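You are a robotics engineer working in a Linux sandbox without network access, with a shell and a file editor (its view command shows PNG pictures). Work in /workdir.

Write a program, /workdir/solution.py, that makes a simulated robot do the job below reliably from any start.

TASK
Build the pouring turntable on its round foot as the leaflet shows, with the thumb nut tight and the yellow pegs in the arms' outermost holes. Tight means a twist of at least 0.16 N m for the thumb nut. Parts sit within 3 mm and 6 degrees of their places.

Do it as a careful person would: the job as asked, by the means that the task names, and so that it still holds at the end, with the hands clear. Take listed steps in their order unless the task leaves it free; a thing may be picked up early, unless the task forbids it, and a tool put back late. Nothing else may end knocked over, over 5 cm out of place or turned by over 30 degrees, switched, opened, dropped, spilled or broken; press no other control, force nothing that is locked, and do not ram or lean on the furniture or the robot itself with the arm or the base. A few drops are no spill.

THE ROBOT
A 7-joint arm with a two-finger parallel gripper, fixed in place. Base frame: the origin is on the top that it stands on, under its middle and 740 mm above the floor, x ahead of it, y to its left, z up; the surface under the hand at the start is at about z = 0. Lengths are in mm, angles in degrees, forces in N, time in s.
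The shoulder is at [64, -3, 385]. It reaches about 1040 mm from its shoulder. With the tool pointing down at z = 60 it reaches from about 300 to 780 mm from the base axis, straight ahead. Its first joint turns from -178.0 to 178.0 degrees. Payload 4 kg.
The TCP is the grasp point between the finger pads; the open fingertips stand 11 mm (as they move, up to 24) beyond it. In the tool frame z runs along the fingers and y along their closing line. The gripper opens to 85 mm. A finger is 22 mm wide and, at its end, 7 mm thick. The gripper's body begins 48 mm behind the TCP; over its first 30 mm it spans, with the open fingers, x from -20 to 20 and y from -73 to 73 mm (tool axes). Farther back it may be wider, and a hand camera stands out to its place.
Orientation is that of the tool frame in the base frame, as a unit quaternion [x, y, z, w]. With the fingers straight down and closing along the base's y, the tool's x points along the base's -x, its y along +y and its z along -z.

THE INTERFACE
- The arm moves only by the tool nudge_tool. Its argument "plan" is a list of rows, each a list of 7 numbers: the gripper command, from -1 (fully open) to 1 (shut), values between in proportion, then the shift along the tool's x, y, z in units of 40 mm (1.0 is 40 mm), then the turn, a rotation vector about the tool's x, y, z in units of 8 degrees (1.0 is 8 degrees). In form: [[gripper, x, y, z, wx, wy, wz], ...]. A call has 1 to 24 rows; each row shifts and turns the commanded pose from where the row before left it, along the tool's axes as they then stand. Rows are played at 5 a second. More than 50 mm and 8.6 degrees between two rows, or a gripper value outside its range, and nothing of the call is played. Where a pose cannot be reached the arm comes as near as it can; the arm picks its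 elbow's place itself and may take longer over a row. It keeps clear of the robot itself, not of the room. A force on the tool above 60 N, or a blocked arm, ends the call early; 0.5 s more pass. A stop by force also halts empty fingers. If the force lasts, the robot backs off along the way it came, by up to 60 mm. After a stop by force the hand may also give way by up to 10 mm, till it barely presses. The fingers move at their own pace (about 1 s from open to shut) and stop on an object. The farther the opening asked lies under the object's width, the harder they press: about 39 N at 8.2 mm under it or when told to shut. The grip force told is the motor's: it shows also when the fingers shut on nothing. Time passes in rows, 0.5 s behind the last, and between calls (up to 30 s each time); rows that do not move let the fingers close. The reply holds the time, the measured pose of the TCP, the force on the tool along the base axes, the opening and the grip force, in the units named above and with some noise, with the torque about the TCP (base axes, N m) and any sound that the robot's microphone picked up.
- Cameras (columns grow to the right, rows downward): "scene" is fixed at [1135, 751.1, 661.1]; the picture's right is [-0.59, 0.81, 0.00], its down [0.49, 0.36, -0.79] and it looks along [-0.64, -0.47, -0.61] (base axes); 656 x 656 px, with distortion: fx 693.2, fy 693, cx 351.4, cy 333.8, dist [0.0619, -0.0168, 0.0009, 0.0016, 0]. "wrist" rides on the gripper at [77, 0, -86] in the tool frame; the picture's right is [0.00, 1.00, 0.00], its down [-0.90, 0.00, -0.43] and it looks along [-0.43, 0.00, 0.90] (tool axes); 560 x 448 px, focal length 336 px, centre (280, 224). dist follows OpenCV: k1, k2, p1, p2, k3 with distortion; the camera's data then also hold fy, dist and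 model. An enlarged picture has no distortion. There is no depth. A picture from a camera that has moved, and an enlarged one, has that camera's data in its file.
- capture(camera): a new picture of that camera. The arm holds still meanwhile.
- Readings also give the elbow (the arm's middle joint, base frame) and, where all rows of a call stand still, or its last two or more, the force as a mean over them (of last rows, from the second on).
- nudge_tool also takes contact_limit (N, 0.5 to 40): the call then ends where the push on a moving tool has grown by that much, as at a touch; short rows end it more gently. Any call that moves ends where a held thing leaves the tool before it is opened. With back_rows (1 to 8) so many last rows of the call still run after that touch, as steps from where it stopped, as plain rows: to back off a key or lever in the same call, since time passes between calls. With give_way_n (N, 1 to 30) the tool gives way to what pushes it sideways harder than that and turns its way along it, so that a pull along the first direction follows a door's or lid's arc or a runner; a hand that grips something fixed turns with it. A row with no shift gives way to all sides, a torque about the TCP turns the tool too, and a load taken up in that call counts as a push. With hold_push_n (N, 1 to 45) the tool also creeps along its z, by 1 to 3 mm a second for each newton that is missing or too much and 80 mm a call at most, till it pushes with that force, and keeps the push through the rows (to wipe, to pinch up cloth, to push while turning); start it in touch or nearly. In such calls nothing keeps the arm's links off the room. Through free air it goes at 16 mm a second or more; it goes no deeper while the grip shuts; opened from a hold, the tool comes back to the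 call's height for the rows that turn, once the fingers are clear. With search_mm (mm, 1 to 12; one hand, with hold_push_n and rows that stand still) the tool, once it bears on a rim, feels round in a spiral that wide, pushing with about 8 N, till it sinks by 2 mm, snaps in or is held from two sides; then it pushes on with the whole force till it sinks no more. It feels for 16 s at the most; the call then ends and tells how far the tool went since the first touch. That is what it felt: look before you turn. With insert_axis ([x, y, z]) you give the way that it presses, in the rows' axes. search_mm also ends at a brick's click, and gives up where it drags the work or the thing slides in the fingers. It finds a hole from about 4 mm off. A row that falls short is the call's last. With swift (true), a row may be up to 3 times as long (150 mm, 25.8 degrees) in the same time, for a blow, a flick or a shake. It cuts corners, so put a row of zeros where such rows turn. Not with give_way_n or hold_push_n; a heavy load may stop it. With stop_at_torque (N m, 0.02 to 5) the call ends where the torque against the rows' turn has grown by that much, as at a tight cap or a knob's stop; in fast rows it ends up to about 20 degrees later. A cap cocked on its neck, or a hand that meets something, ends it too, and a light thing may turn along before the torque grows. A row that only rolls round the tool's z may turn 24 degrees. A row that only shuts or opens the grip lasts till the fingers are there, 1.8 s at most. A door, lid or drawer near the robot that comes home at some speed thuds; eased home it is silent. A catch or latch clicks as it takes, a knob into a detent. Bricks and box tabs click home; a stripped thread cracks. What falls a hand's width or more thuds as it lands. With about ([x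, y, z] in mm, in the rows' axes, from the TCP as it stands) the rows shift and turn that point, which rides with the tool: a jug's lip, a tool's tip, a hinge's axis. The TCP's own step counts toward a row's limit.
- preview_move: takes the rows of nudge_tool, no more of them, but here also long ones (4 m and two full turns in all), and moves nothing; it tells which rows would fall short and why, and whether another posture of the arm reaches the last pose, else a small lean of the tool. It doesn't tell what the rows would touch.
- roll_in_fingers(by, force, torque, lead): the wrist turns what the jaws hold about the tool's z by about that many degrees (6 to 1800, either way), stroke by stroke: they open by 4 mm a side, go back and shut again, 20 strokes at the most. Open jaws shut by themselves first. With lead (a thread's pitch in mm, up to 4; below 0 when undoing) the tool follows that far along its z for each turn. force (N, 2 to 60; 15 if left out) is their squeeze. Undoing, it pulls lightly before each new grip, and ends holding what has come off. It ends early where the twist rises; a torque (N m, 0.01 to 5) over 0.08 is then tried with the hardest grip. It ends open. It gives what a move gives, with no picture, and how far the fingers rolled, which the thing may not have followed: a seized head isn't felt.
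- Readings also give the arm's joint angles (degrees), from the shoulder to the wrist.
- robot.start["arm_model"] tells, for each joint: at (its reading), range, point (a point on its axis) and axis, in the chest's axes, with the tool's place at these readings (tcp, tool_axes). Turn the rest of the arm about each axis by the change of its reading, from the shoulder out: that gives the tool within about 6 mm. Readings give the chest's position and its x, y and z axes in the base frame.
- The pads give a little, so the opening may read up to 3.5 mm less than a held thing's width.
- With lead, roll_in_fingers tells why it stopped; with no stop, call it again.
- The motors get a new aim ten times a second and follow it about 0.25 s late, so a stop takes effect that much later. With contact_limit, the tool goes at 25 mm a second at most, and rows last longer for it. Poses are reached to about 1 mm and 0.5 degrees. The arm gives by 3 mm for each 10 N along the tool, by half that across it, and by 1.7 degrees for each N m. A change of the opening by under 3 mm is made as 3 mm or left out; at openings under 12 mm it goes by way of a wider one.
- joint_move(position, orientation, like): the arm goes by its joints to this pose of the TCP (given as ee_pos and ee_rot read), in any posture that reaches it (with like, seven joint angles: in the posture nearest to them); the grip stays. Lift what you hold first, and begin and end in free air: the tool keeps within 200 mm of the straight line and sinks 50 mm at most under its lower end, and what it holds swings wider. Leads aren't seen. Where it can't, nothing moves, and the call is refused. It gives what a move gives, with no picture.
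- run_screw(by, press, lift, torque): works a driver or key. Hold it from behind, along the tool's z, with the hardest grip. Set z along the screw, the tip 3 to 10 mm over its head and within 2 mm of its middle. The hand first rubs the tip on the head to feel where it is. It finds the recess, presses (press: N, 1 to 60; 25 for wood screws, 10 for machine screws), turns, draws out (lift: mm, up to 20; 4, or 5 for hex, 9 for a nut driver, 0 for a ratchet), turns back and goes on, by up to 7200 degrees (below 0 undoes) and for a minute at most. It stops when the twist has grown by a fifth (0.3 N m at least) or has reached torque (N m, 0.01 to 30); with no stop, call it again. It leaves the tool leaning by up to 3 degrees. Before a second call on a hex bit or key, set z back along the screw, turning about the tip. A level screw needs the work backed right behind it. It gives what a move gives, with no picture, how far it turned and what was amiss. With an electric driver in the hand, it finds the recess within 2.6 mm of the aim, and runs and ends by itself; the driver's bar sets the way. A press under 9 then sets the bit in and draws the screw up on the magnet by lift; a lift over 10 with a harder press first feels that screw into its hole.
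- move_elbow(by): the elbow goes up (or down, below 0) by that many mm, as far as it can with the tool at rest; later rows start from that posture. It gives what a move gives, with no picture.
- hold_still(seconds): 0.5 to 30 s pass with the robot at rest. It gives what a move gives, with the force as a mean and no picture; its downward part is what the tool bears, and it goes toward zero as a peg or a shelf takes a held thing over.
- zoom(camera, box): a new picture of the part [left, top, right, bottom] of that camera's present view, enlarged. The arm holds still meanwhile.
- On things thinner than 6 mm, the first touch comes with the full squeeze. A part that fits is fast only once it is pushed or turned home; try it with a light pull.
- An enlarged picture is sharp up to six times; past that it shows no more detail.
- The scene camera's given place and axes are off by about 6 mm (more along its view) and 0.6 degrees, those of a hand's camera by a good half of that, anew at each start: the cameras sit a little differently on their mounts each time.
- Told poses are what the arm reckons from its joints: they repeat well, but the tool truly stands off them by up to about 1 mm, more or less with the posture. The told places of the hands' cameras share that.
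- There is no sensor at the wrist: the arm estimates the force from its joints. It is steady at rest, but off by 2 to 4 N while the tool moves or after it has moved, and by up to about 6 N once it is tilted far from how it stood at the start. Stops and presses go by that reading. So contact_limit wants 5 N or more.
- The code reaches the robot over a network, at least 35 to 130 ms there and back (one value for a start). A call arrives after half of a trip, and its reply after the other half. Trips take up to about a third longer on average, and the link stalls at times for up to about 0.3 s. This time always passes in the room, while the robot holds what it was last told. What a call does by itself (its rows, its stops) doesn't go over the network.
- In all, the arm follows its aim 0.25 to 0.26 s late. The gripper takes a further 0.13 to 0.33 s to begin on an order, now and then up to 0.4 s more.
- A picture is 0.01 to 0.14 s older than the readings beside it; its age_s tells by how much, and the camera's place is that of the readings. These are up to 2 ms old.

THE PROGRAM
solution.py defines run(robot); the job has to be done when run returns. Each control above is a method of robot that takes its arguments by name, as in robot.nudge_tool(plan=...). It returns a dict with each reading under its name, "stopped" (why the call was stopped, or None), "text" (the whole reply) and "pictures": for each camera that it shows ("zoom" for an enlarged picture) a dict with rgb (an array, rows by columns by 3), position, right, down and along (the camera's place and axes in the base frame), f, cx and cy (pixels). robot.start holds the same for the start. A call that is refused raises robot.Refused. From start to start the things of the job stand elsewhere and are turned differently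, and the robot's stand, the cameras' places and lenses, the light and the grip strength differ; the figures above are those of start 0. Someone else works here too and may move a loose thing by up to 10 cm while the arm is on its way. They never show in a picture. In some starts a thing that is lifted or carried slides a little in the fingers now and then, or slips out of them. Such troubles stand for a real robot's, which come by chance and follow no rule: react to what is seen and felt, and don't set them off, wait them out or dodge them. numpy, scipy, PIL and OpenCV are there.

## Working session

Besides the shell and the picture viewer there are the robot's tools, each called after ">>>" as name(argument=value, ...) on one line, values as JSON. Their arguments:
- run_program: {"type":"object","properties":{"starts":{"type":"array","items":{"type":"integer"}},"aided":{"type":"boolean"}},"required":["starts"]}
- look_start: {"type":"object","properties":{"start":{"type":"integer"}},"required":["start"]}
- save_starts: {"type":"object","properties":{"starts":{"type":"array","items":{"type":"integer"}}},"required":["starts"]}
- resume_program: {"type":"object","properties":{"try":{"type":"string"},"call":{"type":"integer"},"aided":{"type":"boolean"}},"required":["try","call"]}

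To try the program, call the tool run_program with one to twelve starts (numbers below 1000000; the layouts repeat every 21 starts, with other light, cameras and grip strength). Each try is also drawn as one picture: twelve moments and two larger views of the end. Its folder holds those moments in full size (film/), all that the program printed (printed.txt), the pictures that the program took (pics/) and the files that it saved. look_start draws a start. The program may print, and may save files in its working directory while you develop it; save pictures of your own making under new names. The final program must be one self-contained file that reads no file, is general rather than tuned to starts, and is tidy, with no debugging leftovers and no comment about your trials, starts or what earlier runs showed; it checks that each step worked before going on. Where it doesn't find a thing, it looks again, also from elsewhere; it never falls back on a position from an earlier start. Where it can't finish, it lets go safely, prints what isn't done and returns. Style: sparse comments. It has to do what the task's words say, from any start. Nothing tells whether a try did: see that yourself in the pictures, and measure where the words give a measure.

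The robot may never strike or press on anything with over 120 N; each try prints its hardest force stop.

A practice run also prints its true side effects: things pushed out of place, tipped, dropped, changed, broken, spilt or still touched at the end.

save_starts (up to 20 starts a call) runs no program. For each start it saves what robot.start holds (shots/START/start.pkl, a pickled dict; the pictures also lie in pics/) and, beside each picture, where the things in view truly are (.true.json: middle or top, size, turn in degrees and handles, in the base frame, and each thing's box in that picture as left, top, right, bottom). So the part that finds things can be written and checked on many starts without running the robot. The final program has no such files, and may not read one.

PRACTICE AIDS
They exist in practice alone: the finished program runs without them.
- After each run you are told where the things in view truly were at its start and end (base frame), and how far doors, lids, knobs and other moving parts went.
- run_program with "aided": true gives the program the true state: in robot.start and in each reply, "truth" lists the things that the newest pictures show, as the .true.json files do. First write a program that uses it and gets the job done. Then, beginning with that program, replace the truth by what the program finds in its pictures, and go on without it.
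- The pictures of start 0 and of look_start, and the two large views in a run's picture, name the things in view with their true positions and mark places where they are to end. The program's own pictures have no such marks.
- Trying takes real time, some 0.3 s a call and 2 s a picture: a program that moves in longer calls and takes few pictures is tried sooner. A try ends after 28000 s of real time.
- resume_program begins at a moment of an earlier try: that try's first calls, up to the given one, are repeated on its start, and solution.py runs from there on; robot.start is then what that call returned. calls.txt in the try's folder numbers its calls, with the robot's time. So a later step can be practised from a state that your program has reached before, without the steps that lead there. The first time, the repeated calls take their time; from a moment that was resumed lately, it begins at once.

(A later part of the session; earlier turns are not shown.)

```bash
cd /workdir; cat dev/a_vision.py
```

```text
"""Builds the pouring turntable on its foot.

Parts are found by matching their outlines in the wrist camera's pictures. Each
one is measured again in the fingers, set in place by touch, and checked.
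Lengths are in mm and angles in degrees. A part's frame lies in the middle of
its top, with z up.
"""
from contextlib import suppress
from dataclasses import dataclass
from itertools import product
from typing import Callable

import cv2
import numpy as np
from scipy.optimize import least_squares
from scipy.spatial.transform import Rotation

inv = np.linalg.inv
norm = np.linalg.norm

STEEP = 18.0                # a grip that leans more is no good for fitting a part
FIXED = (0, 0, 0)


# ---------------------------------------------------------------- geometry

def rot(vector):
    return Rotation.from_rotvec(vector, degrees=True).as_matrix()


def rotvec(R):
    return Rotation.from_matrix(R).as_rotvec(degrees=True)


def pose(p=(0, 0, 0), R=None):
    T = np.eye(4)
    T[:3, 3] = p
    if R is not None:
        T[:3, :3] = R
    return T


def upright(p, yaw=0.0):
    return pose(p, rot([0, 0, yaw]))


def shifted(T, by):
    return pose(T[:3, 3] + by, T[:3, :3])


def raised(T, by):
    return shifted(T, [0, 0, by])


def apply(T, points):
    return np.asarray(points, float) @ T[:3, :3].T + T[:3, 3]


def heading(yaw):
    return np.array([np.cos(np.radians(yaw)), np.sin(np.radians(yaw)), 0.0])


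def bearing(vector):
    return np.degrees(np.arctan2(vector[1], vector[0]))


def yaw_of(T):
    return bearing(T[:, 0])


def tilt_of(T):
    return np.degrees(np.arccos(np.clip(T[2, 2], -1, 1)))


def lean_of(tool):
    return 180 - tilt_of(tool)


def nearest(angle, to, period):
    """The angle, give or take whole periods, that lies nearest to another."""
    return to + (angle - to + period / 2) % period - period / 2


def pointing(yaw, lean=0.0, toward=0.0):
    """Tool axes: fingers down, camera on the side `yaw`, tips leaning `toward`."""
    return rot(lean * heading(toward - 90)) @ rot([0, 0, yaw]) @ np.diag([1.0, -1, -1])


def fingertip(opening):
    """How far the fingertips stand beyond the TCP."""
    return float(np.interp(opening, [0, 12, 24, 36.5, 50.4, 68, 85.2],
                           [24.1, 24.4, 24.2, 23.2, 21.0, 16.9, 10.8]))


def standoff(tool, by):
    """A pose on the way in: above the tool, or behind it if it leans far."""
    return raised(tool, by) if lean_of(tool) < STEEP else tool @ pose([0, 0, -by])


def gap(a, b):
    """Level distance between two poses."""
    return norm(a[:2, 3] - b[:2, 3])


# ---------------------------------------------------------------- outlines
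# An outline maps the camera's place, in the part's frame, to points and tangents.

def ring(radius, z=0.0, x=0.0, y=0.0, side=0):
    """A level circle; side 1 keeps the half that faces the camera, -1 the other."""
    def outline(eye):
        a = np.linspace(0, 2 * np.pi, int(np.clip(radius * 8, 40, 160)), endpoint=False)
        out = np.stack([np.cos(a), np.sin(a), 0 * a], 1)
        out = out[side * (out @ (eye - [x, y, 0])) >= 0]
        return out * radius + [x, y, z], np.cross([0, 0, 1], out)
    return outline


def segments(ends, spacing):
    points, tangents = [], []
    for a, b in np.asarray(ends, float):
        n = max(int(norm(b - a) / spacing), 4)
        points.append(a + (b - a) * np.linspace(0.07, 0.93, n)[:, None])
        tangents.append(np.tile((b - a) / norm(b - a), (n, 1)))
    return np.vstack(points), np.vstack(tangents)


def box(half_x, half_y, z=0.0, x=0.0, y=0.0):
    corners = np.array([[1, 1, 0], [-1, 1, 0], [-1, -1, 0], [1, -1, 0]]) * [half_x, half_y, 0]
    corners = corners + [x, y, z]
    edges = segments(np.stack([corners, np.roll(corners, 1, 0)], 1), (half_x + half_y) / 30)
    return lambda eye: edges


def flanks(radius, top, bottom):
    """The two lines where an upright cylinder turns out of sight."""
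    def outline(eye):
        spread = np.degrees(np.arccos(min(radius / max(norm(eye[:2]), 1e-6), 1)))
        sides = [heading(bearing(eye) + s * spread) * radius for s in (1, -1)]
        return segments([[s + [0, 0, top], s + [0, 0, bottom]] for s in sides], (top - bottom) / 16)
    return outline


def square_exit(half, top, bottom):
    """As much of a square hole's lower edge as shows through it."""
    points, tangents = box(half, half, bottom)(None)

    def outline(eye):
        at_top = points + (eye - points) * (top - bottom) / (eye[2] - bottom)
        shows = abs(at_top[:, :2]).max(1) < half - 0.7
        return points[shows], tangents[shows]
    return outline


def peg_profile(eye):
    """A peg on its side with its pin along x, as it covers the plane through its axis."""
    widen = norm(eye[1:]) / eye[2]
    pieces = ((-26, 2, -15, 9), (-15, 9, 7, 9), (9, 4, 17, 4))
    return segments([[(x0, side * r0 * widen, 0), (x1, side * r1 * widen, 0)]
                     for x0, r0, x1, r1 in pieces for side in (1, -1)], 0.6)


def ramp(value, low, high):
    return np.clip((value - low) / (high - low), 0, 1)


# Colour tests take log(R/G), log(B/G) and the brightness against the picture's.
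def brass(r, b, light):
    return ramp(light, 0.3, 0.55) * (0.75 + 0.25 * ramp(r - b, 0.05, 0.3))


def pale(r, b, light):
    return ramp(abs(r - b), 0.6, 0.35) * ramp(light, 0.3, 0.55)


def black(r, b, light):
    return ramp(abs(r - b), 0.7, 0.4) * (0.4 + 0.6 * ramp(light, 1.0, 0.65))


def teal(r, b, light):
    return (0.4 + 0.6 * ramp(b - r, 0.0, 0.15)) * ramp(light, 1.1, 0.85)


def orange(r, b, light):
    return ramp(r, 0.2, 0.33)


def blue(r, b, light):
    return ramp(b - r, 0.3, 0.5)


def any_colour(r, b, light):
    return np.ones_like(r)


def yellow(r, b, light):
    return ramp(-b - 3 * np.maximum(r, 0), 0.25, 0.6)


@dataclass(frozen=True, eq=False)
class Shape:
    name: str
    height: float
    radius: float           # of the piece that a close picture has to show
    colour: Callable
    face: Callable          # points that bear the colour
    outlines: tuple         # level ones, for finding
    edges: tuple = ()       # for measuring, if they differ
    symmetry: float = 0     # 0 if round
    width: float = 0        # between the fingers
    grip: float = 0         # fingertips below the top


def bored_disc(name, radius, height, colour, grip):
    top = (ring(5.3), ring(radius - 0.5))
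    return Shape(name, height, radius, colour, ring(radius / 2 + 2.5), top,
                 top + (ring(radius, 0.5 - height, side=1),), width=2 * radius, grip=grip)


def arm(name, radius, colour, outlines, hole_top, peg_holes):
    edges = outlines + (square_exit(9.35, hole_top, hole_top - 6),)
    edges += tuple(ring(4.2, x=side * x) for x in peg_holes for side in (1, -1))
    return Shape(name, 12, radius, colour, box(radius / 2, 10), outlines, edges, symmetry=180, width=32, grip=10)


SPACER = bored_disc("brass spacer", 12, 12, brass, grip=10)
BEARING = bored_disc("thrust bearing", 18, 11, pale, grip=9)
WASHER = bored_disc("steel washer", 15, 3, pale, grip=3.2)
NUT = Shape("thumb nut", 14, 15, black, ring(9), (ring(4.35), ring(14.6)), width=30, grip=11)
HUB = Shape("hub", 37, 26, black, ring(7), (ring(5.3), box(8, 8), ring(20, -27.5, side=-1)),
            (ring(5.3), box(8, 8), ring(19.5, -27, side=1), ring(20, -36.5, side=1), flanks(20, -28, -36)),
            symmetry=90, width=18, grip=20)
GUARD = Shape("drip guard", 14, 26, pale, ring(16), (box(9.3, 9.3), ring(19.5)),
              (box(9.3, 9.3), square_exit(9.3, 0, -14), ring(62, -11.4, side=-1)),
              symmetry=90, width=40, grip=9.5)
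SHORT = arm("short arm", 105, orange, (box(9.35, 9.35, -6), box(42, 16, x=58.4), box(42, 16, x=-58.4)),
            -6, (62, 87))
LONG = arm("long arm", 130, blue, (box(9.35, 9.35), box(126, 16)), 0, (87.3, 112.3))
PEG = Shape("peg", 44, 26, yellow, ring(5, -11), (ring(9, -11, side=-1), ring(9, -33, side=1)),
            (ring(9, -11, side=-1), ring(9, -33, side=1), ring(2), flanks(9, -11, -33)), width=18, grip=29)
LYING = Shape("fallen peg", 9, 28, yellow, box(11, 4, x=-4), (peg_profile,), symmetry=360, width=18, grip=7.5)
ON_SIDE = pose([-26, 0, 0], rot([0, -90, 0]))       # the peg's own frame in that of a fallen one

FOOT = Shape("foot", 104, 85, teal, ring(50, -90), (ring(80, -95),))
CROSS = Shape("crossed arms", 12, 130, blue, box(70, 12),
              (box(126, 16), box(16, 42, y=58.4), box(16, 42, y=-58.4)), symmetry=180)
SPINDLE = Shape("spindle", 104, 13, any_colour, ring(2),
                (ring(3), ring(4, -1.3, side=-1), ring(5, -12.9, side=1)),
                (ring(3), ring(4, -1.3, side=-1), ring(5, -12.9, side=1), flanks(4, -2, -11)))
SHANK = Shape("hub's top", 37, 16, black, ring(7), (box(8.1, 8.1), box(9, 9, -1.2)), symmetry=90)
HOLE = Shape("peg hole", 12, 9, any_colour, ring(2), (ring(4.2),))
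RAILS = Shape("rails", 8, 26, any_colour, ring(2), (box(20, 14),), symmetry=180)


# ---------------------------------------------------------------- pictures

MOUNT = pose([77, 0, -86], rot([0, -25.5, 0]) @ rot([0, 0, 90]))


def told_camera(picture):
    axes = np.array([picture["right"], picture["down"], picture["along"]], float).T
    return pose(picture["position"], rot(rotvec(axes)))


@dataclass
class Match:
    pose: np.ndarray
    score: float
    shares: tuple = ()      # of each outline that was seen


def best_of(matches):
    return max(matches, key=lambda match: match.score)


class View:
    """A picture from the wrist camera, with the camera's pose."""

    def __init__(self, picture, camera, opening):
        self.picture = picture
        self.camera = camera
        self.f = picture["f"]
        self.centre = np.array([picture["cx"], picture["cy"]]) - 0.5
        self.rgb = picture["rgb"].astype(np.float32)
        self.size = np.array(self.rgb.shape[1::-1])
        self.tones = cv2.GaussianBlur(np.sqrt(self.rgb + 20), (0, 0), 0.9)
        slopes = [cv2.Sobel(self.tones, cv2.CV_32F, *d, scale=1 / 8) for d in ((1, 0), (0, 1))]
        slope = np.sqrt(sum((s ** 2).sum(2) for s in slopes))
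        self.noise = max(float(np.median(slope[slope > 1e-4])), 0.008) if slope.max() > 1e-4 else 1.0
        self.light = float(np.percentile(self.rgb.mean(2), 70)) + 6
        self.clear = self._clear_of_fingers(opening)

    def _clear_of_fingers(self, opening):
        mask = np.ones(self.rgb.shape[:2], np.float32)
        tool = told_camera(self.picture) @ inv(MOUNT)
        tool[:3, 3] += self.camera[:3, 3] - self.picture["position"]
        tip, half = fingertip(opening), opening / 2
        for side in (1, -1):
            corners = [[x, side * y, z] for z, reach, out in ((tip, 11, 8), (tip - 40, 18, 45), (-60, 20, 60))
                       for x in (reach, -reach) for y in (half + 1, half + out)]
            hull = cv2.convexHull(self.project(apply(tool, corners)).astype(np.int32))
            cv2.fillConvexPoly(mask, hull, 0)
        return mask

    def project(self, points):
        v = (np.asarray(points) - self.camera[:3, 3]) @ self.camera[:3, :3]
        return self.centre + self.f * v[..., :2] / np.maximum(v[..., 2:], 1)

    def at_height(self, T, z):
        """The pose at height z that shows at the same place as T."""
        ray = T[:3, 3] - self.camera[:3, 3]
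        return shifted(T, ray * (z - T[2, 3]) / ray[2])

    def pixel_size(self, point):
        return norm(point - self.camera[:3, 3]) / self.f

    @staticmethod
    def sample(image, pixels):
        pixels = pixels.astype(np.float32)
        return cv2.remap(image, pixels[..., 0], pixels[..., 1], cv2.INTER_LINEAR)

    def flatten(self, image, T, z, half, step):
        """The picture redrawn on the plane at height z of frame T."""
        K = np.array([[self.f, 0, self.centre[0]], [0, self.f, self.centre[1]], [0, 0, 1]])
        grid = np.array([[step, 0, -half * step], [0, step, -half * step], [0, 0, z], [0, 0, 1]])
        H = K @ (inv(self.camera) @ T)[:3] @ grid
        return cv2.warpPerspective(image, H, (2 * half + 1,) * 2,
                                   flags=cv2.INTER_LINEAR | cv2.WARP_INVERSE_MAP)

    def _edge_field(self, T, z, half, step):
        """Edge directions on a plane, as doubled angles, of length 1 at clear edges."""
        zoom = step / self.pixel_size(T[:3, 3])
        tones = cv2.GaussianBlur(self.tones, (0, 0), zoom / 2) if zoom > 1.5 else self.tones
        flat = self.flatten(tones, T, z, half, step)
        seen = cv2.erode(self.flatten(self.clear, T, z, half, step), np.ones((5, 5))) > 0.99
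        gx, gy = (cv2.Sobel(flat, cv2.CV_32F, *d, scale=1 / 8) for d in ((1, 0), (0, 1)))
        xx, yy, xy = ((a * b).sum(2) for a, b in ((gx, gx), (gy, gy), (gx, gy)))
        floor = (3 * np.sqrt(np.median((xx + yy)[seen])) + 0.01) ** 2 if seen.any() else 1
        weight = seen / (xx + yy + floor)
        return [(c * weight).astype(np.float32) for c in (yy - xx, -2 * xy)]

    def scan(self, shape, T, reach, turn=180, count=1):
        """The best places for a shape within `reach` and `turn` of T, in T's plane."""
        eye = apply(inv(T), self.camera[:3, 3])
        outlines = [o(eye) for o in shape.outlines]
        face = shape.face(eye)[0]
        extent = max(norm(p[:, :2], axis=1).max() for p, _ in outlines)
        step = max(0.8 * self.pixel_size(T[:3, 3]), extent / 90, extent * reach / 15000, reach / 330, 0.15)
        margin, inner = int(extent / step) + 2, int(reach / step) + 1
        half = margin + inner
        fields = {z: self._edge_field(T, z, half, step) for z in {round(p[0, 2], 1) for p, _ in outlines}}
        rgb = cv2.GaussianBlur(self.flatten(self.rgb, T, face[0, 2], half, step), (0, 0), 1) + 6
        tint = shape.colour(np.log(rgb[..., 0] / rgb[..., 1]), np.log(rgb[..., 2] / rgb[..., 1]),
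                            rgb.mean(2) / self.light).astype(np.float32)

        def correlate(image, points, values):
            stamp = np.zeros((2 * margin + 1,) * 2, np.float32)
            col, row = np.round(points[:, :2] / step + margin).astype(int).T
            np.add.at(stamp, (row, col), values / len(points))
            return cv2.matchTemplate(image, stamp, cv2.TM_CCORR)

        yaws = [0.0]
        if shape.symmetry:
            span = min(turn, shape.symmetry / 2)
            lever = {90: 12, 360: 18}.get(shape.symmetry, extent)
            yaws = np.linspace(-span, span, 2 * int(span / np.degrees(2 * step / lever)) + 3)
        best = np.full((2 * inner + 1,) * 2, -1, np.float32)
        best_yaw = np.zeros_like(best)
        for yaw in yaws:
            R = rot([0, 0, yaw])
            score = 1.0
            for outline in shape.outlines:
                points, tangents = (v @ R.T for v in outline(R.T @ eye))
                doubled = 2 * np.arctan2(tangents[:, 1], tangents[:, 0])
                cos, sin = fields[round(points[0, 2], 1)]
                agreement = correlate(cos, points, np.cos(doubled)) + correlate(sin, points, np.sin(doubled))
                score = score * np.maximum(agreement, 0.05)
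            score = score ** (1 / len(outlines)) * correlate(tint, face @ R.T, 1.0)
            best_yaw[score > best] = yaw
            best = np.maximum(best, score)
        matches = []
        for _ in range(count):
            row, col = np.unravel_index(best.argmax(), best.shape)
            place = upright([(col - inner) * step, (row - inner) * step, 0], best_yaw[row, col])
            matches.append(Match(T @ place, float(best[row, col])))
            cv2.circle(best, (int(col), int(row)), int(max(shape.width, 20) / step), -1, -1)
        return matches

    def _edges(self, points, tangents, reach):
        """For each model point: the edge across its outline, the normal there, and if one was found."""
        pixels = self.project(points)
        along = self.project(points + 0.05 * tangents) - pixels
        along /= norm(along, axis=1, keepdims=True) + 1e-9
        normals = along[:, ::-1] * [1, -1]
        steps = np.arange(-reach - 1, reach + 1.01, 0.5)
        lines = pixels[:, None] + normals[:, None] * steps[:, None]
        profile = sum(self.sample(self.tones, lines + s * along[:, None]) for s in (-1.5, 0, 1.5)) / 3
        slope = norm(profile[:, 2:] - profile[:, :-2], axis=2)
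        left, mid, right = slope[:, :-2], slope[:, 1:-1], slope[:, 2:]
        offsets = steps[2:-2]
        peaks = (mid >= left) & (mid > right) & (mid > 2.2 * self.noise)
        k = (peaks * np.sqrt(mid) * np.exp(-(offsets / reach) ** 2)).argmax(1)
        i = np.arange(len(k))
        bend = np.minimum(left[i, k] - 2 * mid[i, k] + right[i, k], -1e-9)
        offset = offsets[k] + np.clip(0.25 * (left[i, k] - right[i, k]) / bend, -0.25, 0.25)
        visible = self.sample(self.clear, pixels[:, None])[:, 0] > 0.5
        visible &= ((pixels > reach + 4) & (pixels < self.size - reach - 5)).all(1)
        return pixels + normals * offset[:, None], normals, visible, visible & peaks[i, k]

    def fit(self, shape, T, shift, turn, prior=None, reach=1.5, axes=None):
        """Draws a shape from T onto the edges. `shift` and `turn` tell how far,
        along and about `axes`, it is likely to lie from the prior pose."""
        prior = T if prior is None else prior
        axes = np.eye(3) if axes is None else axes
        sigma = np.maximum(np.r_[shift, turn], 1e-4)
        size = self.pixel_size(T[:3, 3])

        def placed(x):
            return pose(prior[:3, 3] + axes @ x[:3], rot(axes @ x[3:]) @ prior[:3, :3])

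        x = np.r_[axes.T @ (T[:3, 3] - prior[:3, 3]), axes.T @ rotvec(T[:3, :3] @ prior[:3, :3].T)]
        for span in (reach, reach, 0.7, 0.4, 0.25, 0.25):
            span = round(max(span / size, 2.5))
            T = placed(x)
            eye = apply(inv(T), self.camera[:3, 3])
            outlines = [o(eye) for o in shape.edges or shape.outlines]
            points, tangents = (np.vstack(v) for v in zip(*outlines))
            edges, normals, visible, found = self._edges(apply(T, points), tangents @ T[:3, :3].T, span)

            def misses(x):
                return ((self.project(apply(placed(x), points)) - edges) * normals).sum(1)

            for _ in range(4):
                miss = misses(x)
                J = np.stack([(misses(x + d) - miss) / 0.01 for d in np.eye(6) * 0.01], 1)
                weight = found * 0.5 / (1 + (miss / max(span / 4, 0.7)) ** 2) ** 2
                x = x - np.linalg.solve(J.T @ (J * weight[:, None]) + np.diag(sigma ** -2),
                                        J.T @ (weight * miss) + x / sigma ** 2)
        hit = found & (abs(misses(x)) < 0.7 + 0.14 / size)
        cuts = np.cumsum([len(p) for p, _ in outlines])[:-1]
        shares = tuple(h.sum() / v.sum() if v.sum() > 0.15 * len(v) + 3 else np.nan
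                       for h, v in zip(np.split(hit, cuts), np.split(visible, cuts)))
        score = 0.0 if visible.sum() < 30 or np.isnan(shares).all() else float(np.nanmean(shares))
        return Match(placed(x), score, shares)
```

```bash
cd /workdir; cat dev/b_hand.py; cat dev/z_debug.py; cat dev/mk.sh
```

```text
# ---------------------------------------------------------------- the hand

class Trouble(Exception):
    """A step that could not be done."""


def hand_points(opening):
    """Points on the fingers, the gripper's body and the camera, in the tool frame."""
    tip, half = fingertip(opening), opening / 2
    layers = [(tip, 11, half, half + 8), (tip - 12, 11, half, half + 9), (tip - 24, 11, half, half + 14),
              (tip - 36, 13, half, half + 24), (tip - 48, 15, half, half + 32), (-36, 18, half, 55 + half / 3),
              (-48, 20, 0, 66 + half / 6), (-62, 20, 0, 66 + half / 6), (-78, 38, 0, 60), (-100, 45, 0, 45)]
    points = [(x, side * y, z) for z, wide, inner, outer in layers for side in (1, -1)
              for x in (-wide, 0, wide) for y in np.linspace(inner, outer, 4)]
    return points + [(x, y, z) for x in (55, 78, 100) for y in (-45, -22, 0, 22, 45) for z in (-75, -90, -105)]


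class Hand:
    """Moves the tool to poses in the base frame and takes its pictures."""

    def __init__(self, robot):
        self.robot = robot
        self.command = -1.0
        self.mount_error = np.eye(4)
        self.offsets = []
        self.read(robot.start)
        self.aim = self.pose
        self.lens = robot.start["pictures"]["wrist"]
        model = robot.start["arm_model"]
        shoulder, elbow, wrist = (np.array(model["point"][i]) for i in (1, 3, 5))
        self.shoulder = np.r_[model["point"][0][:2], shoulder[2]] + robot.start["chest position"]
        self.upper_arm, self.forearm = norm(elbow - shoulder), norm(wrist - elbow)
        self.length = norm(model["tcp"] - wrist)

    def read(self, reply):
        """Takes in a reply; tells why the move fell short, if it did."""
        self.reply = reply
        self.pose = pose(reply["ee_pos"], Rotation.from_quat(reply["ee_rot"]).as_matrix())
        self.opening = reply["gripper_width"]
        self.joints = reply["joint angles"]
        return reply["stopped"] or ("out of reach" if "out of reach" in reply["text"] else None)

    def outward(self, point):
        return bearing(point[:3] - self.shoulder)

    def wrist(self, T):
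        return apply(T, [0, 0, -self.length]) - self.shoulder

    def reaches(self, T):
        return norm(self.wrist(T)) < self.upper_arm + self.forearm - 16

    def within_reach(self, T):
        while not self.reaches(T):
            T = shifted(T, -5 * self.wrist(T) / norm(self.wrist(T)))
        return T

    def bend(self, T):
        """The wrist's bend in the arm's plane. Where it passes zero, the wrist flips over."""
        wrist = self.wrist(T)
        span = norm(wrist)
        cosine = (self.forearm ** 2 + span ** 2 - self.upper_arm ** 2) / (2 * self.forearm * span)
        forearm = np.arcsin(np.clip(cosine, -1, 1)) + np.arcsin(wrist[2] / span)
        return np.degrees(forearm - np.arctan2(T[:3, 2] @ heading(bearing(wrist)), -T[2, 2]))

    def comfortable(self, tip, yaw, beyond=0.0):
        """The pose, leaning no more than it must, whose point `beyond` the TCP is at `tip`."""
        out = self.outward(tip)
        near = self.reaches(pose(tip + [0, 0, beyond], pointing(yaw)))
        toward = nearest(yaw, out + 180, 180) if near else out
        for lean in np.arange(0, 18 if near else 50, 0.5):
            T = pose(tip, pointing(yaw, lean, toward)) @ pose([0, 0, -beyond])
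            if self.reaches(T) and self.bend(T) > 9:
                break
        return T

    def path(self, start, goal, twist, step):
        """Poses up to the goal, and the wrist's twist there; it turns away from its stop."""
        yaws = [nearest(yaw_of(T), self.outward(T[:, 3]) + by, 360) for T, by in ((start, twist), (goal, 0))]
        leans = [rot([0, 0, -yaw]) @ T[:3, :3] for yaw, T in zip(yaws, (start, goal))]
        swing, way = rotvec(leans[1] @ leans[0].T), goal[:3, 3] - start[:3, 3]
        if abs(nearest(yaws[1] - yaws[0], 0, 360)) < 5:
            yaws[1] = nearest(yaws[1], yaws[0], 360)
        count = int(max(norm(way) / step, (abs(yaws[1] - yaws[0]) + norm(swing)) / 8)) + 1
        poses = [pose(start[:3, 3] + t * way,
                      rot([0, 0, yaws[0] + t * (yaws[1] - yaws[0])]) @ rot(t * swing) @ leans[0])
                 for t in np.linspace(0, 1, count + 1)[1:]]
        return poses, yaws[1] - self.outward(goal[:, 3])

    def play(self, poses, **options):
        """Runs through the poses; tells why it stopped, if it did."""
        for first in range(0, len(poses), 24):
            chain = [self.aim] + poses[first:first + 24]
            steps = [inv(a) @ b for a, b in zip(chain, chain[1:])]
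            plan = [[self.command, *map(float, s[:3, 3] / 40), *map(float, rotvec(s[:3, :3]) / 8)]
                    for s in steps]
            stopped = self.read(self.robot.nudge_tool(plan=plan, **options))
            self.aim = chain[-1]
            if stopped:
                self.aim = self.pose
                if "row's line" in stopped:
                    way = chain[-1][:3, 3] - chain[0][:3, 3]
                    row = min(chain, key=lambda T: norm(T[:3, 3] - self.pose[:3, 3]))
                    self.aim = shifted(row, way * (way @ (self.pose - row)[:3, 3]) / max(way @ way, 1e-6))
                return stopped
        return None

    def feel(self, *goals, step=40.0, settle=0, **options):
        """Moves through the goals; tells why it stopped, if it did."""
        poses, twist = [self.aim], self.joints[6]
        for goal in goals:
            more, twist = self.path(poses[-1], goal, twist, step)
            poses += more
        return self.play(poses[1:] + poses[-1:] * settle, **options)

    def move(self, *goals, **options):
        stopped = self.feel(*goals, **options)
        if stopped:
            raise Trouble(f"the hand did not get there ({stopped})")
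        if options.get("settle"):
            self.trim()

    def trim(self):
        """Takes up the difference between where the resting tool is and where it was sent."""
        error = self.pose[:3, 3] - self.aim[:3, 3]
        twist = rotvec(self.pose[:3, :3] @ self.aim[:3, :3].T)
        self.aim = pose(self.aim[:3, 3] + 0.7 * error, rot(0.5 * twist) @ self.aim[:3, :3])

    def flipped(self):
        return abs(self.joints[4]) > 100 or self.joints[5] < -5

    def unflip(self, place):
        """Brings the wrist back to its usual side, at a place in free air."""
        out = self.outward(place)
        T = pose(place, pointing(out))
        self.read(self.robot.joint_move(position=[float(v) for v in place],
                                        orientation=Rotation.from_matrix(T[:3, :3]).as_quat().tolist(),
                                        like=[float(out), 15.0, 0.0, 115.0, 0.0, 45.0, 0.0]))
        self.aim = self.pose

    def set_opening(self, opening):
        self.command = float(np.clip(1 - opening / 42.5, -1, 1))

    def grip(self, opening):
        self.set_opening(opening)
        self.play([self.aim])

    def look(self, point=None, radius=0.0):
        """A picture, enlarged to `radius` round a point if one is given."""
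        if point is None:
            picture = self.robot.capture(camera="wrist")["pictures"]["wrist"]
        else:
            size = np.array(self.lens["rgb"].shape[1::-1])
            v = apply(inv(self.pose @ MOUNT @ self.mount_error), point)
            depth = max(v[2], 20)
            middle = [self.lens["cx"], self.lens["cy"]] + self.lens["f"] * v[:2] / depth
            half = size / 2 * np.clip(self.lens["f"] * radius / depth / (size[1] / 2), 1 / 6, 0.9)
            middle = np.clip(middle, half, size - half)
            corners = [int(round(c)) for c in np.r_[middle - half, middle + half]]
            picture = self.robot.zoom(camera="wrist", box=corners)["pictures"]["zoom"]
        told = told_camera(picture)
        self.offsets.append(self.pose[:3, 3] - (told @ inv(MOUNT))[:3, 3])
        told = shifted(told, np.median(self.offsets, axis=0))
        view = View(picture, told @ self.mount_error, self.opening)
        view.told, view.tool = told, told @ inv(MOUNT)
        return view


# ---- debug hooks
import pickle as _pk, time as _time
from PIL import Image as _Im
np.set_printoptions(suppress=True, linewidth=220, precision=2)
_n = [0]
_log = open('log.txt', 'a')
_t0 = _time.time()
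def _w(*a):
    _log.write(' '.join(str(x) for x in a) + '\n'); _log.flush()
def note(*a):
    _w('*', *a)
_print = print
def print(*a):
    _w('PRINT', *a); _print(*a)
_fit, _scan, _look, _read = View.fit, View.scan, Hand.look, Hand.read
def _look2(self, *a, **k):
    v = _look(self, *a, **k); _n[0] += 1; v.n = _n[0]; v.k = 0
    _pk.dump(dict(picture=v.picture, camera=v.camera, tool=v.tool, told=v.told, opening=self.opening, truth=self.reply.get('truth')), open(f'v{v.n:03d}.pkl', 'wb'))
    _w(f'  [v{v.n} t={self.reply["t"]} real={_time.time() - _t0:.0f} off={self.offsets[-1]} noise={v.noise:.3f} light={v.light:.0f}]')
    return v
def _fit2(self, shape, T, *a, **k):
    m = _fit(self, shape, T, *a, **k)
    _w(f'    fit v{self.n} {shape.name}: {m.pose[:3,3]} yaw {yaw_of(m.pose):.1f} tilt {tilt_of(m.pose):.1f} score {m.score:.2f} {np.array(m.shares)}')
    if m.score < getattr(self, 'drawn', -1) - .1: return m
    self.drawn = m.score
    im = self.picture['rgb'].copy(); eye = apply(inv(m.pose), self.camera[:3, 3])
    for o in shape.edges or shape.outlines:
        for u in self.project(apply(m.pose, o(eye)[0])):
            if 0 <= u[0] < im.shape[1] - 1 and 0 <= u[1] < im.shape[0] - 1: cv2.circle(im, (int(round(u[0])), int(round(u[1]))), 1, (255, 0, 255), -1)
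    cv2.putText(im, f'v{self.n} {shape.name} {m.score:.2f}', (5, 22), 0, .8, (0, 255, 0), 2)
    _Im.fromarray(im).save(f'o{self.n:03d}.jpg', quality=85)
    return m
def _scan2(self, shape, *a, **k):
    ms = _scan(self, shape, *a, **k)
    _w(f'    scan v{self.n} {shape.name}:', ' '.join(f'{m.pose[:3,3].round(0)}@{yaw_of(m.pose):.0f}={m.score:.2f}' for m in ms))
    return ms
def _read2(self, reply):
    r = _read(self, reply)
    extra = [l for l in reply['text'].split('\n') if not l.startswith(('t:', 'ee_', 'ft_', 'torque', 'gripper_', 'joint', 'elbow', 'chest', 'mean force'))]
    _w('  >> t', reply['t'], reply['ee_pos'], f'yaw {yaw_of(self.pose):.0f} F', reply['ft_force'], 'w', reply['gripper_width'], 'j', [int(j) for j in self.joints], ('!! ' + str([e[:170] for e in extra])) if extra else '')
    return r
View.fit, View.scan, Hand.look, Hand.read = _fit2, _scan2, _look2, _read2
cd /workdir; cat dev/a_vision.py dev/b_hand.py dev/c_job.py > solution.py; [ "$1" = final ] || cat dev/z_debug.py >> solution.py; python3 -m py_compile solution.py; date
```

```bash
cd /workdir; sed -n 1,330p dev/c_job.py
```

```text
# ---------------------------------------------------------------- the job

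STACK = (SPACER, BEARING, HUB, GUARD, SHORT, LONG, WASHER, NUT)
ARMS = (SHORT, LONG)
# Heights of the parts' tops when in place, and how far above that a part may be let go.
SEATS = {FOOT: 104.0, SPACER: 40.0, BEARING: 51.0, HUB: 88.0, GUARD: 75.0, SHORT: 87.0, LONG: 87.0,
         WASHER: 91.0, NUT: 106.0, PEG: 120.0}
SLACK = {SPACER: 18, BEARING: 25, HUB: 30, GUARD: 16, SHORT: 5, LONG: 3, WASHER: 3, NUT: 10.5, PEG: 5}
PEG_HOLES = ((0, 87.0), (0, -87.0), (112.3, 0), (-112.3, 0))    # in the long arm's frame
PIN = 11.0                  # length of a peg's pin
BOARD = 9.0                 # height of the boards
STANDS = {PEG: 12.0, WASHER: 17.0}      # heights of the pegs' rack and the washer's rails
PLATE = (120.0, 216.0)      # corner of the robot's plate, which overhangs the table
PALM = 42.0                 # room between the fingers, behind the TCP
CRUISE = 175.0
ARM_HOLD = 32.0             # the arms are held this far from their middles
TORQUE = 0.22
NUDGES = ((0, 0), (0, 0), (0.6, 0.3), (-0.6, -0.3), (-0.3, 0.6), (0.3, -0.6), (1.2, 0), (-1.2, 0))
SURVEYS = (((560, 320, 90), (230, 340, 90)),
           ((600, 300, 20), (400, 420, 90), (190, 400, 120)),
           ((520, 170, -40), (330, 300, 160), (130, 380, 60)))


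def in_work_area(T):
    """The near half of the table; the leaflet, with its pictures of the parts, stands on the far half."""
    x, y = T[:2, 3]
    return -80 < x < 1000 and (0 if x > 730 else 95) < y < 540


def locate_camera(sights, axis):
    """The camera's error on its mount and the spindle's top, from views and where each shows that top."""
    def misses(x):
        out = []
        for view, seen in sights:
            v = apply(inv(view.told @ pose(x[:3], rot(x[3:6]))), x[6:])
            out += list((v - seen * v[2] / seen[2])[:2] / 0.12)
        return np.r_[out, x[:3] / [3.5, 3.5, 7], x[3:6] / 0.35, (x[8] - FOOT.height) / 0.4]

    x = np.r_[np.zeros(6), axis[:3, 3]]
    for _ in range(3):
        x = least_squares(misses, x).x
        for i, (view, _) in enumerate(sights):
            view.camera = view.told @ pose(x[:3], rot(x[3:6]))
            top = view.fit(SPINDLE, pose(x[6:]), (5, 5, 0), FIXED, reach=0.8).pose
            sights[i] = view, apply(inv(view.camera), top[:3, 3])
    result = least_squares(misses, x)
    note("calibration", result.x.round(2), (result.fun[:8] * 0.12).round(2))
    if abs(result.fun[:2 * len(sights)]).max() > 3:
        raise Trouble("the sights of the spindle do not agree")
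    return pose(result.x[:3], rot(result.x[3:6])), pose(result.x[6:])


class Builder:
    def __init__(self, robot):
        self.robot = robot
        self.hand = Hand(robot)
        self.views = []         # the last survey
        self.emptied = []       # places emptied since then
        self.origins = {}       # where each part was first picked up
        self.placed = {}
        self.pegs_in = 0
        self.axis = None        # the spindle's top
        self.held = None        # the held part's pose in the tool frame
        self.put_by = None      # where the part in work was set down
        self.calibrated = self.foot_lost = self.at_seat = self.tight = False

    # ---- getting about

    def travel(self, goal, *further):
        hand = self.hand
        if hand.flipped():
            self.rise()
            place = hand.shoulder * [1, 1, 0] + 330 * heading(hand.outward(hand.aim[:, 3])) + [0, 0, 260]
            hand.move(pose(place, hand.aim[:3, :3]))
            hand.unflip(place)
        top = CRUISE
        if gap(hand.aim, goal) < 40 and norm(rotvec(goal[:3, :3] @ hand.aim[:3, :3].T)) < 20:
            top = min(max(hand.aim[2, 3], goal[2, 3]), CRUISE)
        ways = [hand.within_reach(raised(end, top - end[2, 3])) for end in (hand.aim, goal) if top - end[2, 3] > 1]
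        hand.move(*ways, goal, *further, settle=3)

    def rise(self):
        hand = self.hand
        hand.feel(hand.within_reach(raised(hand.aim, max(CRUISE - hand.aim[2, 3], 0))), step=20)

    def peg_seat(self, index):
        hole = apply(self.placed[LONG], [*PEG_HOLES[index], 0])
        return pose([hole[0], hole[1], SEATS[PEG]])

    def pegs(self):
        return [self.peg_seat(i) for i in range(self.pegs_in)]

    def room(self, points):
        """The least distance from the points to what is built and to the robot's plate."""
        x, y, z = points.T

        def column(middle, radius, bottom, top):
            return np.max([np.hypot(x - middle[0, 3], y - middle[1, 3]) - radius, bottom - z, z - top], 0)

        gaps = [np.max([x - PLATE[0], y - PLATE[1], 68 - z, z - 104], 0), column(self.axis, 20, 0, 106)]
        gaps += [column(peg, 9, 87, 120) for peg in self.pegs()]
        if GUARD in self.placed:
            gaps.append(column(self.axis, 62, 58, 66))
        for shape in ARMS:
            if shape in self.placed:
                inside = apply(inv(self.placed[shape]), points) + [0, 0, 6]
                gaps.append((abs(inside) - [shape.radius - 4, 16, 6]).max(1))
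        return np.min(gaps)

    # ---- finding things

    def survey(self, places):
        self.views, self.emptied = [], []
        if self.held is None:
            self.hand.set_opening(85)
        for x, y, yaw in places:
            self.travel(pose([x, y, 325], pointing(yaw)))
            self.views.append(self.hand.look())

    def candidates(self, shape, top):
        found = []
        for view in self.views:
            middle = view.tool[:3, 3] - 30 * view.tool[:3, 0]
            found += view.scan(shape, pose([middle[0], middle[1], top]), 360, count=8 if shape is PEG else 2)
        distinct = []
        for match in sorted(found, key=lambda m: -m.score):
            if match.score > 0.35 and in_work_area(match.pose) and all(gap(match.pose, m.pose) > 15 for m in distinct):
                distinct.append(match)
        return distinct

    def see_spindle(self, reach=10):
        shape = NUT if self.tight else SPINDLE
        top = raised(self.axis, SEATS.get(shape, FOOT.height) - self.axis[2, 3])
        view = self.hand.look(top[:3, 3] - [0, 0, 5], shape.radius + reach / 2)
        start = view.scan(shape, top, reach)[0]
        match = view.fit(shape, start.pose, (9, 9, 0 if self.calibrated else 6), FIXED, reach=0.8)
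        self.foot_lost = start.score < 0.35 or match.score < 0.45
        if self.foot_lost:
            raise Trouble("the spindle is not where it was")
        self.axis = pose([*match.pose[:2, 3], FOOT.height])
        return view, apply(inv(view.camera), match.pose[:3, 3])

    def find_foot(self):
        uppermost = next((s for s in (LONG, SHORT, GUARD) if s in self.placed), FOOT)
        for places in SURVEYS:
            self.survey(places)
            for match in self.candidates(CROSS if uppermost is LONG else uppermost, SEATS[uppermost])[:2]:
                self.axis = pose([*match.pose[:2, 3], FOOT.height])
                self.travel(pose(self.axis[:3, 3] + [0, 0, 140], pointing(90)))
                with suppress(Trouble):
                    sight = self.see_spindle(18)
                    if uppermost in self.placed:
                        yaw = nearest(yaw_of(match.pose), yaw_of(self.placed[uppermost]), 180)
                        self.placed[uppermost] = upright([*self.axis[:2, 3], SEATS[uppermost]], yaw)
                    return sight
        raise Trouble("the foot was not found")

    def calibrate(self):
        """Finds the camera's true place on the hand from several sights of the spindle."""
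        sights = [self.find_foot()]
        axis = self.axis
        for yaw in (170, 80, -10):
            self.axis = axis
            self.hand.move(pose(axis[:3, 3] + [0, 0, 35], pointing(yaw)), settle=3)
            sights.append(self.see_spindle(18))
        self.hand.mount_error, self.axis = locate_camera(sights, axis)
        self.calibrated = True
        for view in self.views:
            view.camera = view.told @ self.hand.mount_error

    def measure(self, shape, guess, reach):
        """The part's pose from a close picture, or None if it is not there."""
        if shape in ARMS:
            view = self.hand.look()
        else:
            view = self.hand.look(guess[:3, 3] - [0, 0, shape.height / 3], shape.radius + 0.7 * reach)
        self.close_view = view
        turn = 5 if shape.symmetry else 0
        sweep = 12 if shape in ARMS else 180
        tops = [level + shape.height for level in (STANDS.get(shape, BOARD), BOARD, 0)]
        fits = []
        for top in dict.fromkeys([guess[2, 3], *tops, 20 + shape.height]):
            start = view.scan(shape, view.at_height(guess, top), reach, sweep)[0]
            if start.score > 0.2:
                fits.append(view.fit(shape, start.pose, (5, 5, 5), (0, 0, turn)))
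                if fits[-1].score > 0.8:
                    break
        if not fits:
            return None
        match = best_of(fits)
        if match.score < 0.75 and shape is not LYING:
            tilted = view.fit(shape, match.pose, (5, 5, 5), (8, 8, turn), reach=2.5)
            if tilted.score > max(match.score + 0.15, 0.6):
                return tilted.pose
        if match.score < 0.55:
            return None
        top = min(tops, key=lambda top: abs(top - match.pose[2, 3]))
        if abs(top - match.pose[2, 3]) < (5 if shape is LYING else 1.5):
            match = view.fit(shape, view.at_height(match.pose, top), (5, 5, 0.1), (0, 0, turn))
        return match.pose

    def close_look(self, shape, guess):
        if shape in ARMS and gap(guess, self.axis) > 250 and lean_of(self.grasp_pose(shape, guess)) > 10:
            guess = self.pull_in(shape, guess)
        T = self.grasp_pose(shape, guess)
        self.hand.set_opening(85 if shape in ARMS else shape.width + 30)
        beside_stack = self.room(apply(raised(T, 95 - T[2, 3]), hand_points(85))) < 20
        self.travel(self.hand.within_reach(standoff(T, max((CRUISE if beside_stack else 95) - T[2, 3], 45))))
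        return self.measure(shape, guess, 20)

    def guesses(self, shape):
        """The ways and places in which the part may lie, the likeliest first."""
        if self.put_by:
            guess, self.put_by = self.put_by, None
            yield guess
        for places in (None,) + SURVEYS:
            if places:
                self.survey(places)
            shapes = (PEG, LYING) if shape is PEG and places else (shape,)
            found = [(s, m) for s in shapes for m in self.candidates(s, STANDS.get(s, BOARD) + s.height)
                     if all(gap(m.pose, place) > 12 for place in self.emptied) and not self.is_fitted_peg(s, m.pose)]
            for s, match in sorted(found, key=lambda f: -f[1].score)[:3 if places else 1]:
                yield s, match.pose

    def is_fitted_peg(self, shape, guess):
        middle = guess[2, 3] - (22 if shape is PEG else 0)
        return any(gap(view.at_height(raised(peg, -22), middle), guess) < 16
                   for view in self.views for peg in self.pegs())

    def find(self, shape):
        for lying_as, guess in self.guesses(shape):
            part = self.close_look(lying_as, guess)
            if part is not None and all(norm((part - peg)[:3, 3]) > 12 for peg in self.pegs()):
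                return lying_as, part
        raise Trouble(f"the {shape.name} was not found")

    # ---- picking up

    def grasps(self, shape, part, yaw):
        """Tool poses that take the part, the straightest first."""
        hand = self.hand
        out, inward = hand.outward(part[:, 3]), bearing((self.axis - part)[:, 3])
        step = 180
        if yaw is None and shape.symmetry and shape is not GUARD:
            step = min(shape.symmetry, 180)
            yaw = nearest(yaw_of(part), out + (70 if shape in ARMS else 0), step)
        elif yaw is None:
            yaw, step = out, 30
        yaws = [yaw + turn for turn in sorted(range(step - 180, 181, step), key=abs)]
        beyond = fingertip(shape.width)
        for lean, yaw in product((0, 12, 24, 36), [y for y in yaws if abs(nearest(y - out, 0, 360)) <= 160]):
            tip = part[:3, 3] - [0, 0, shape.grip]
            if shape in ARMS:
                tip = tip - ARM_HOLD * np.sign(part[:3, 0] @ heading(yaw)) * part[:3, 0]
            T = pose(tip, pointing(yaw, lean, inward)) @ pose([0, 0, -beyond]) if lean else hand.comfortable(tip, yaw, beyond)
            dip = 11 * abs(T[2, 0]) + (shape.width / 2 + 9) * abs(T[2, 1])
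            if not lean or dip < shape.grip + 1 and hand.reaches(T) and hand.bend(T) > 5:
                yield raised(T, max(dip - 1, 0))

    def grasp_pose(self, shape, part, yaw=None):
        """The straightest grasp that keeps clear of the stack, else the one with most room."""
        points = hand_points(shape.width + 10)
        tried = []
        for T in self.grasps(shape, part, yaw):
            room = self.room(np.vstack([apply(standoff(T, by), points) for by in range(0, 100, 10)]))
            if room > 4 or gap(part, self.axis) < 3:
                return T
            tried.append((room, T))
        return max(tried, key=lambda t: t[0])[1]

    def pull_in(self, shape, part):
        """Slides an arm that lies too far out for a straight grip toward the robot."""
        hand = self.hand
        across = nearest(yaw_of(part) + 90, hand.outward(part[:3, 3]), 180)
        out = heading(across)
        need = 0
        while lean_of(self.grasp_pose(shape, shifted(part, -need * out))) > (7 if shape is SHORT else 3) and need < 95:
            need += 5
        corner = part[:3, 3] + out * (shape.width / 2 + 13) - [0, 0, 9]
        for lean in range(10, 50):
            behind = pose(corner, pointing(across, lean, across)) @ pose([11, 0, -fingertip(60)])
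            if hand.reaches(behind):
                break
        hand.set_opening(60)
        self.travel(shifted(behind, -50 * behind[:3, 2] + [0, 0, 10]))
        hand.move(raised(behind, 14), behind, step=10, contact_limit=8)
        hand.move(shifted(behind, -(need + 7) * out), step=10)
        hand.move(shifted(hand.aim, 8 * out), shifted(hand.aim, 8 * out + [0, 0, 50]))
        return shifted(part, -need * out)

    def holds(self, shape):
        return self.hand.command == 1 and -4 < self.hand.opening - shape.width < 2.5

    def close_on(self, shape, part, T):
        hand = self.hand
        hand.move(standoff(T, 8), step=8, contact_limit=8)
        if shape in (WASHER, LYING) and hand.feel(T, raised(T, -shape.height - 2), step=3, contact_limit=6):
            surface = apply(hand.pose, hand_points(hand.opening))[:, 2].min()
            part = raised(part, surface + shape.height - part[2, 3])
        else:
            hand.feel(T, step=6, settle=1, contact_limit=8)
        hand.grip(0)
        note("picked", shape.name, hand.opening, (hand.pose[:3, 3] - T[:3, 3]).round(2), "lean", round(lean_of(T), 1), "bend", round(hand.bend(T), 1), "part", part[:3, 3].round(1))
        if not self.holds(shape):
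            raise Trouble(f"the fingers missed the {shape.name}")
        held = inv(hand.pose) @ part
        held[1, 3] = 0
        if shape is LYING:
            held = held @ ON_SIDE
        if shape in (PEG, LYING, HUB):
            along = held[:3, 2] * [1, 0, 1]
            held[:3, :3] = rot(np.degrees(np.cross(held[:3, 2], along / norm(along)))) @ held[:3, :3]
        self.held = held

    def grasp(self, shape, part, choose):
        """Takes a part and lifts it, with a last look on the way; `choose` gives the tool's pose."""
        hand = self.hand
        T = choose(part)
        clear = max(shape.grip + 10, 30)
        way = clear if lean_of(T) < STEEP else 90
        hand.set_opening(shape.width + 10)
        self.travel(standoff(T, way), standoff(T, clear))
        try:
            if gap(part, self.axis) > 3:
                seen = self.measure(shape, part, 8)
                if seen is None or gap(seen, part) > 8:
                    raise Trouble(f"the {shape.name} has moved")
                part, T = seen, choose(seen)
```

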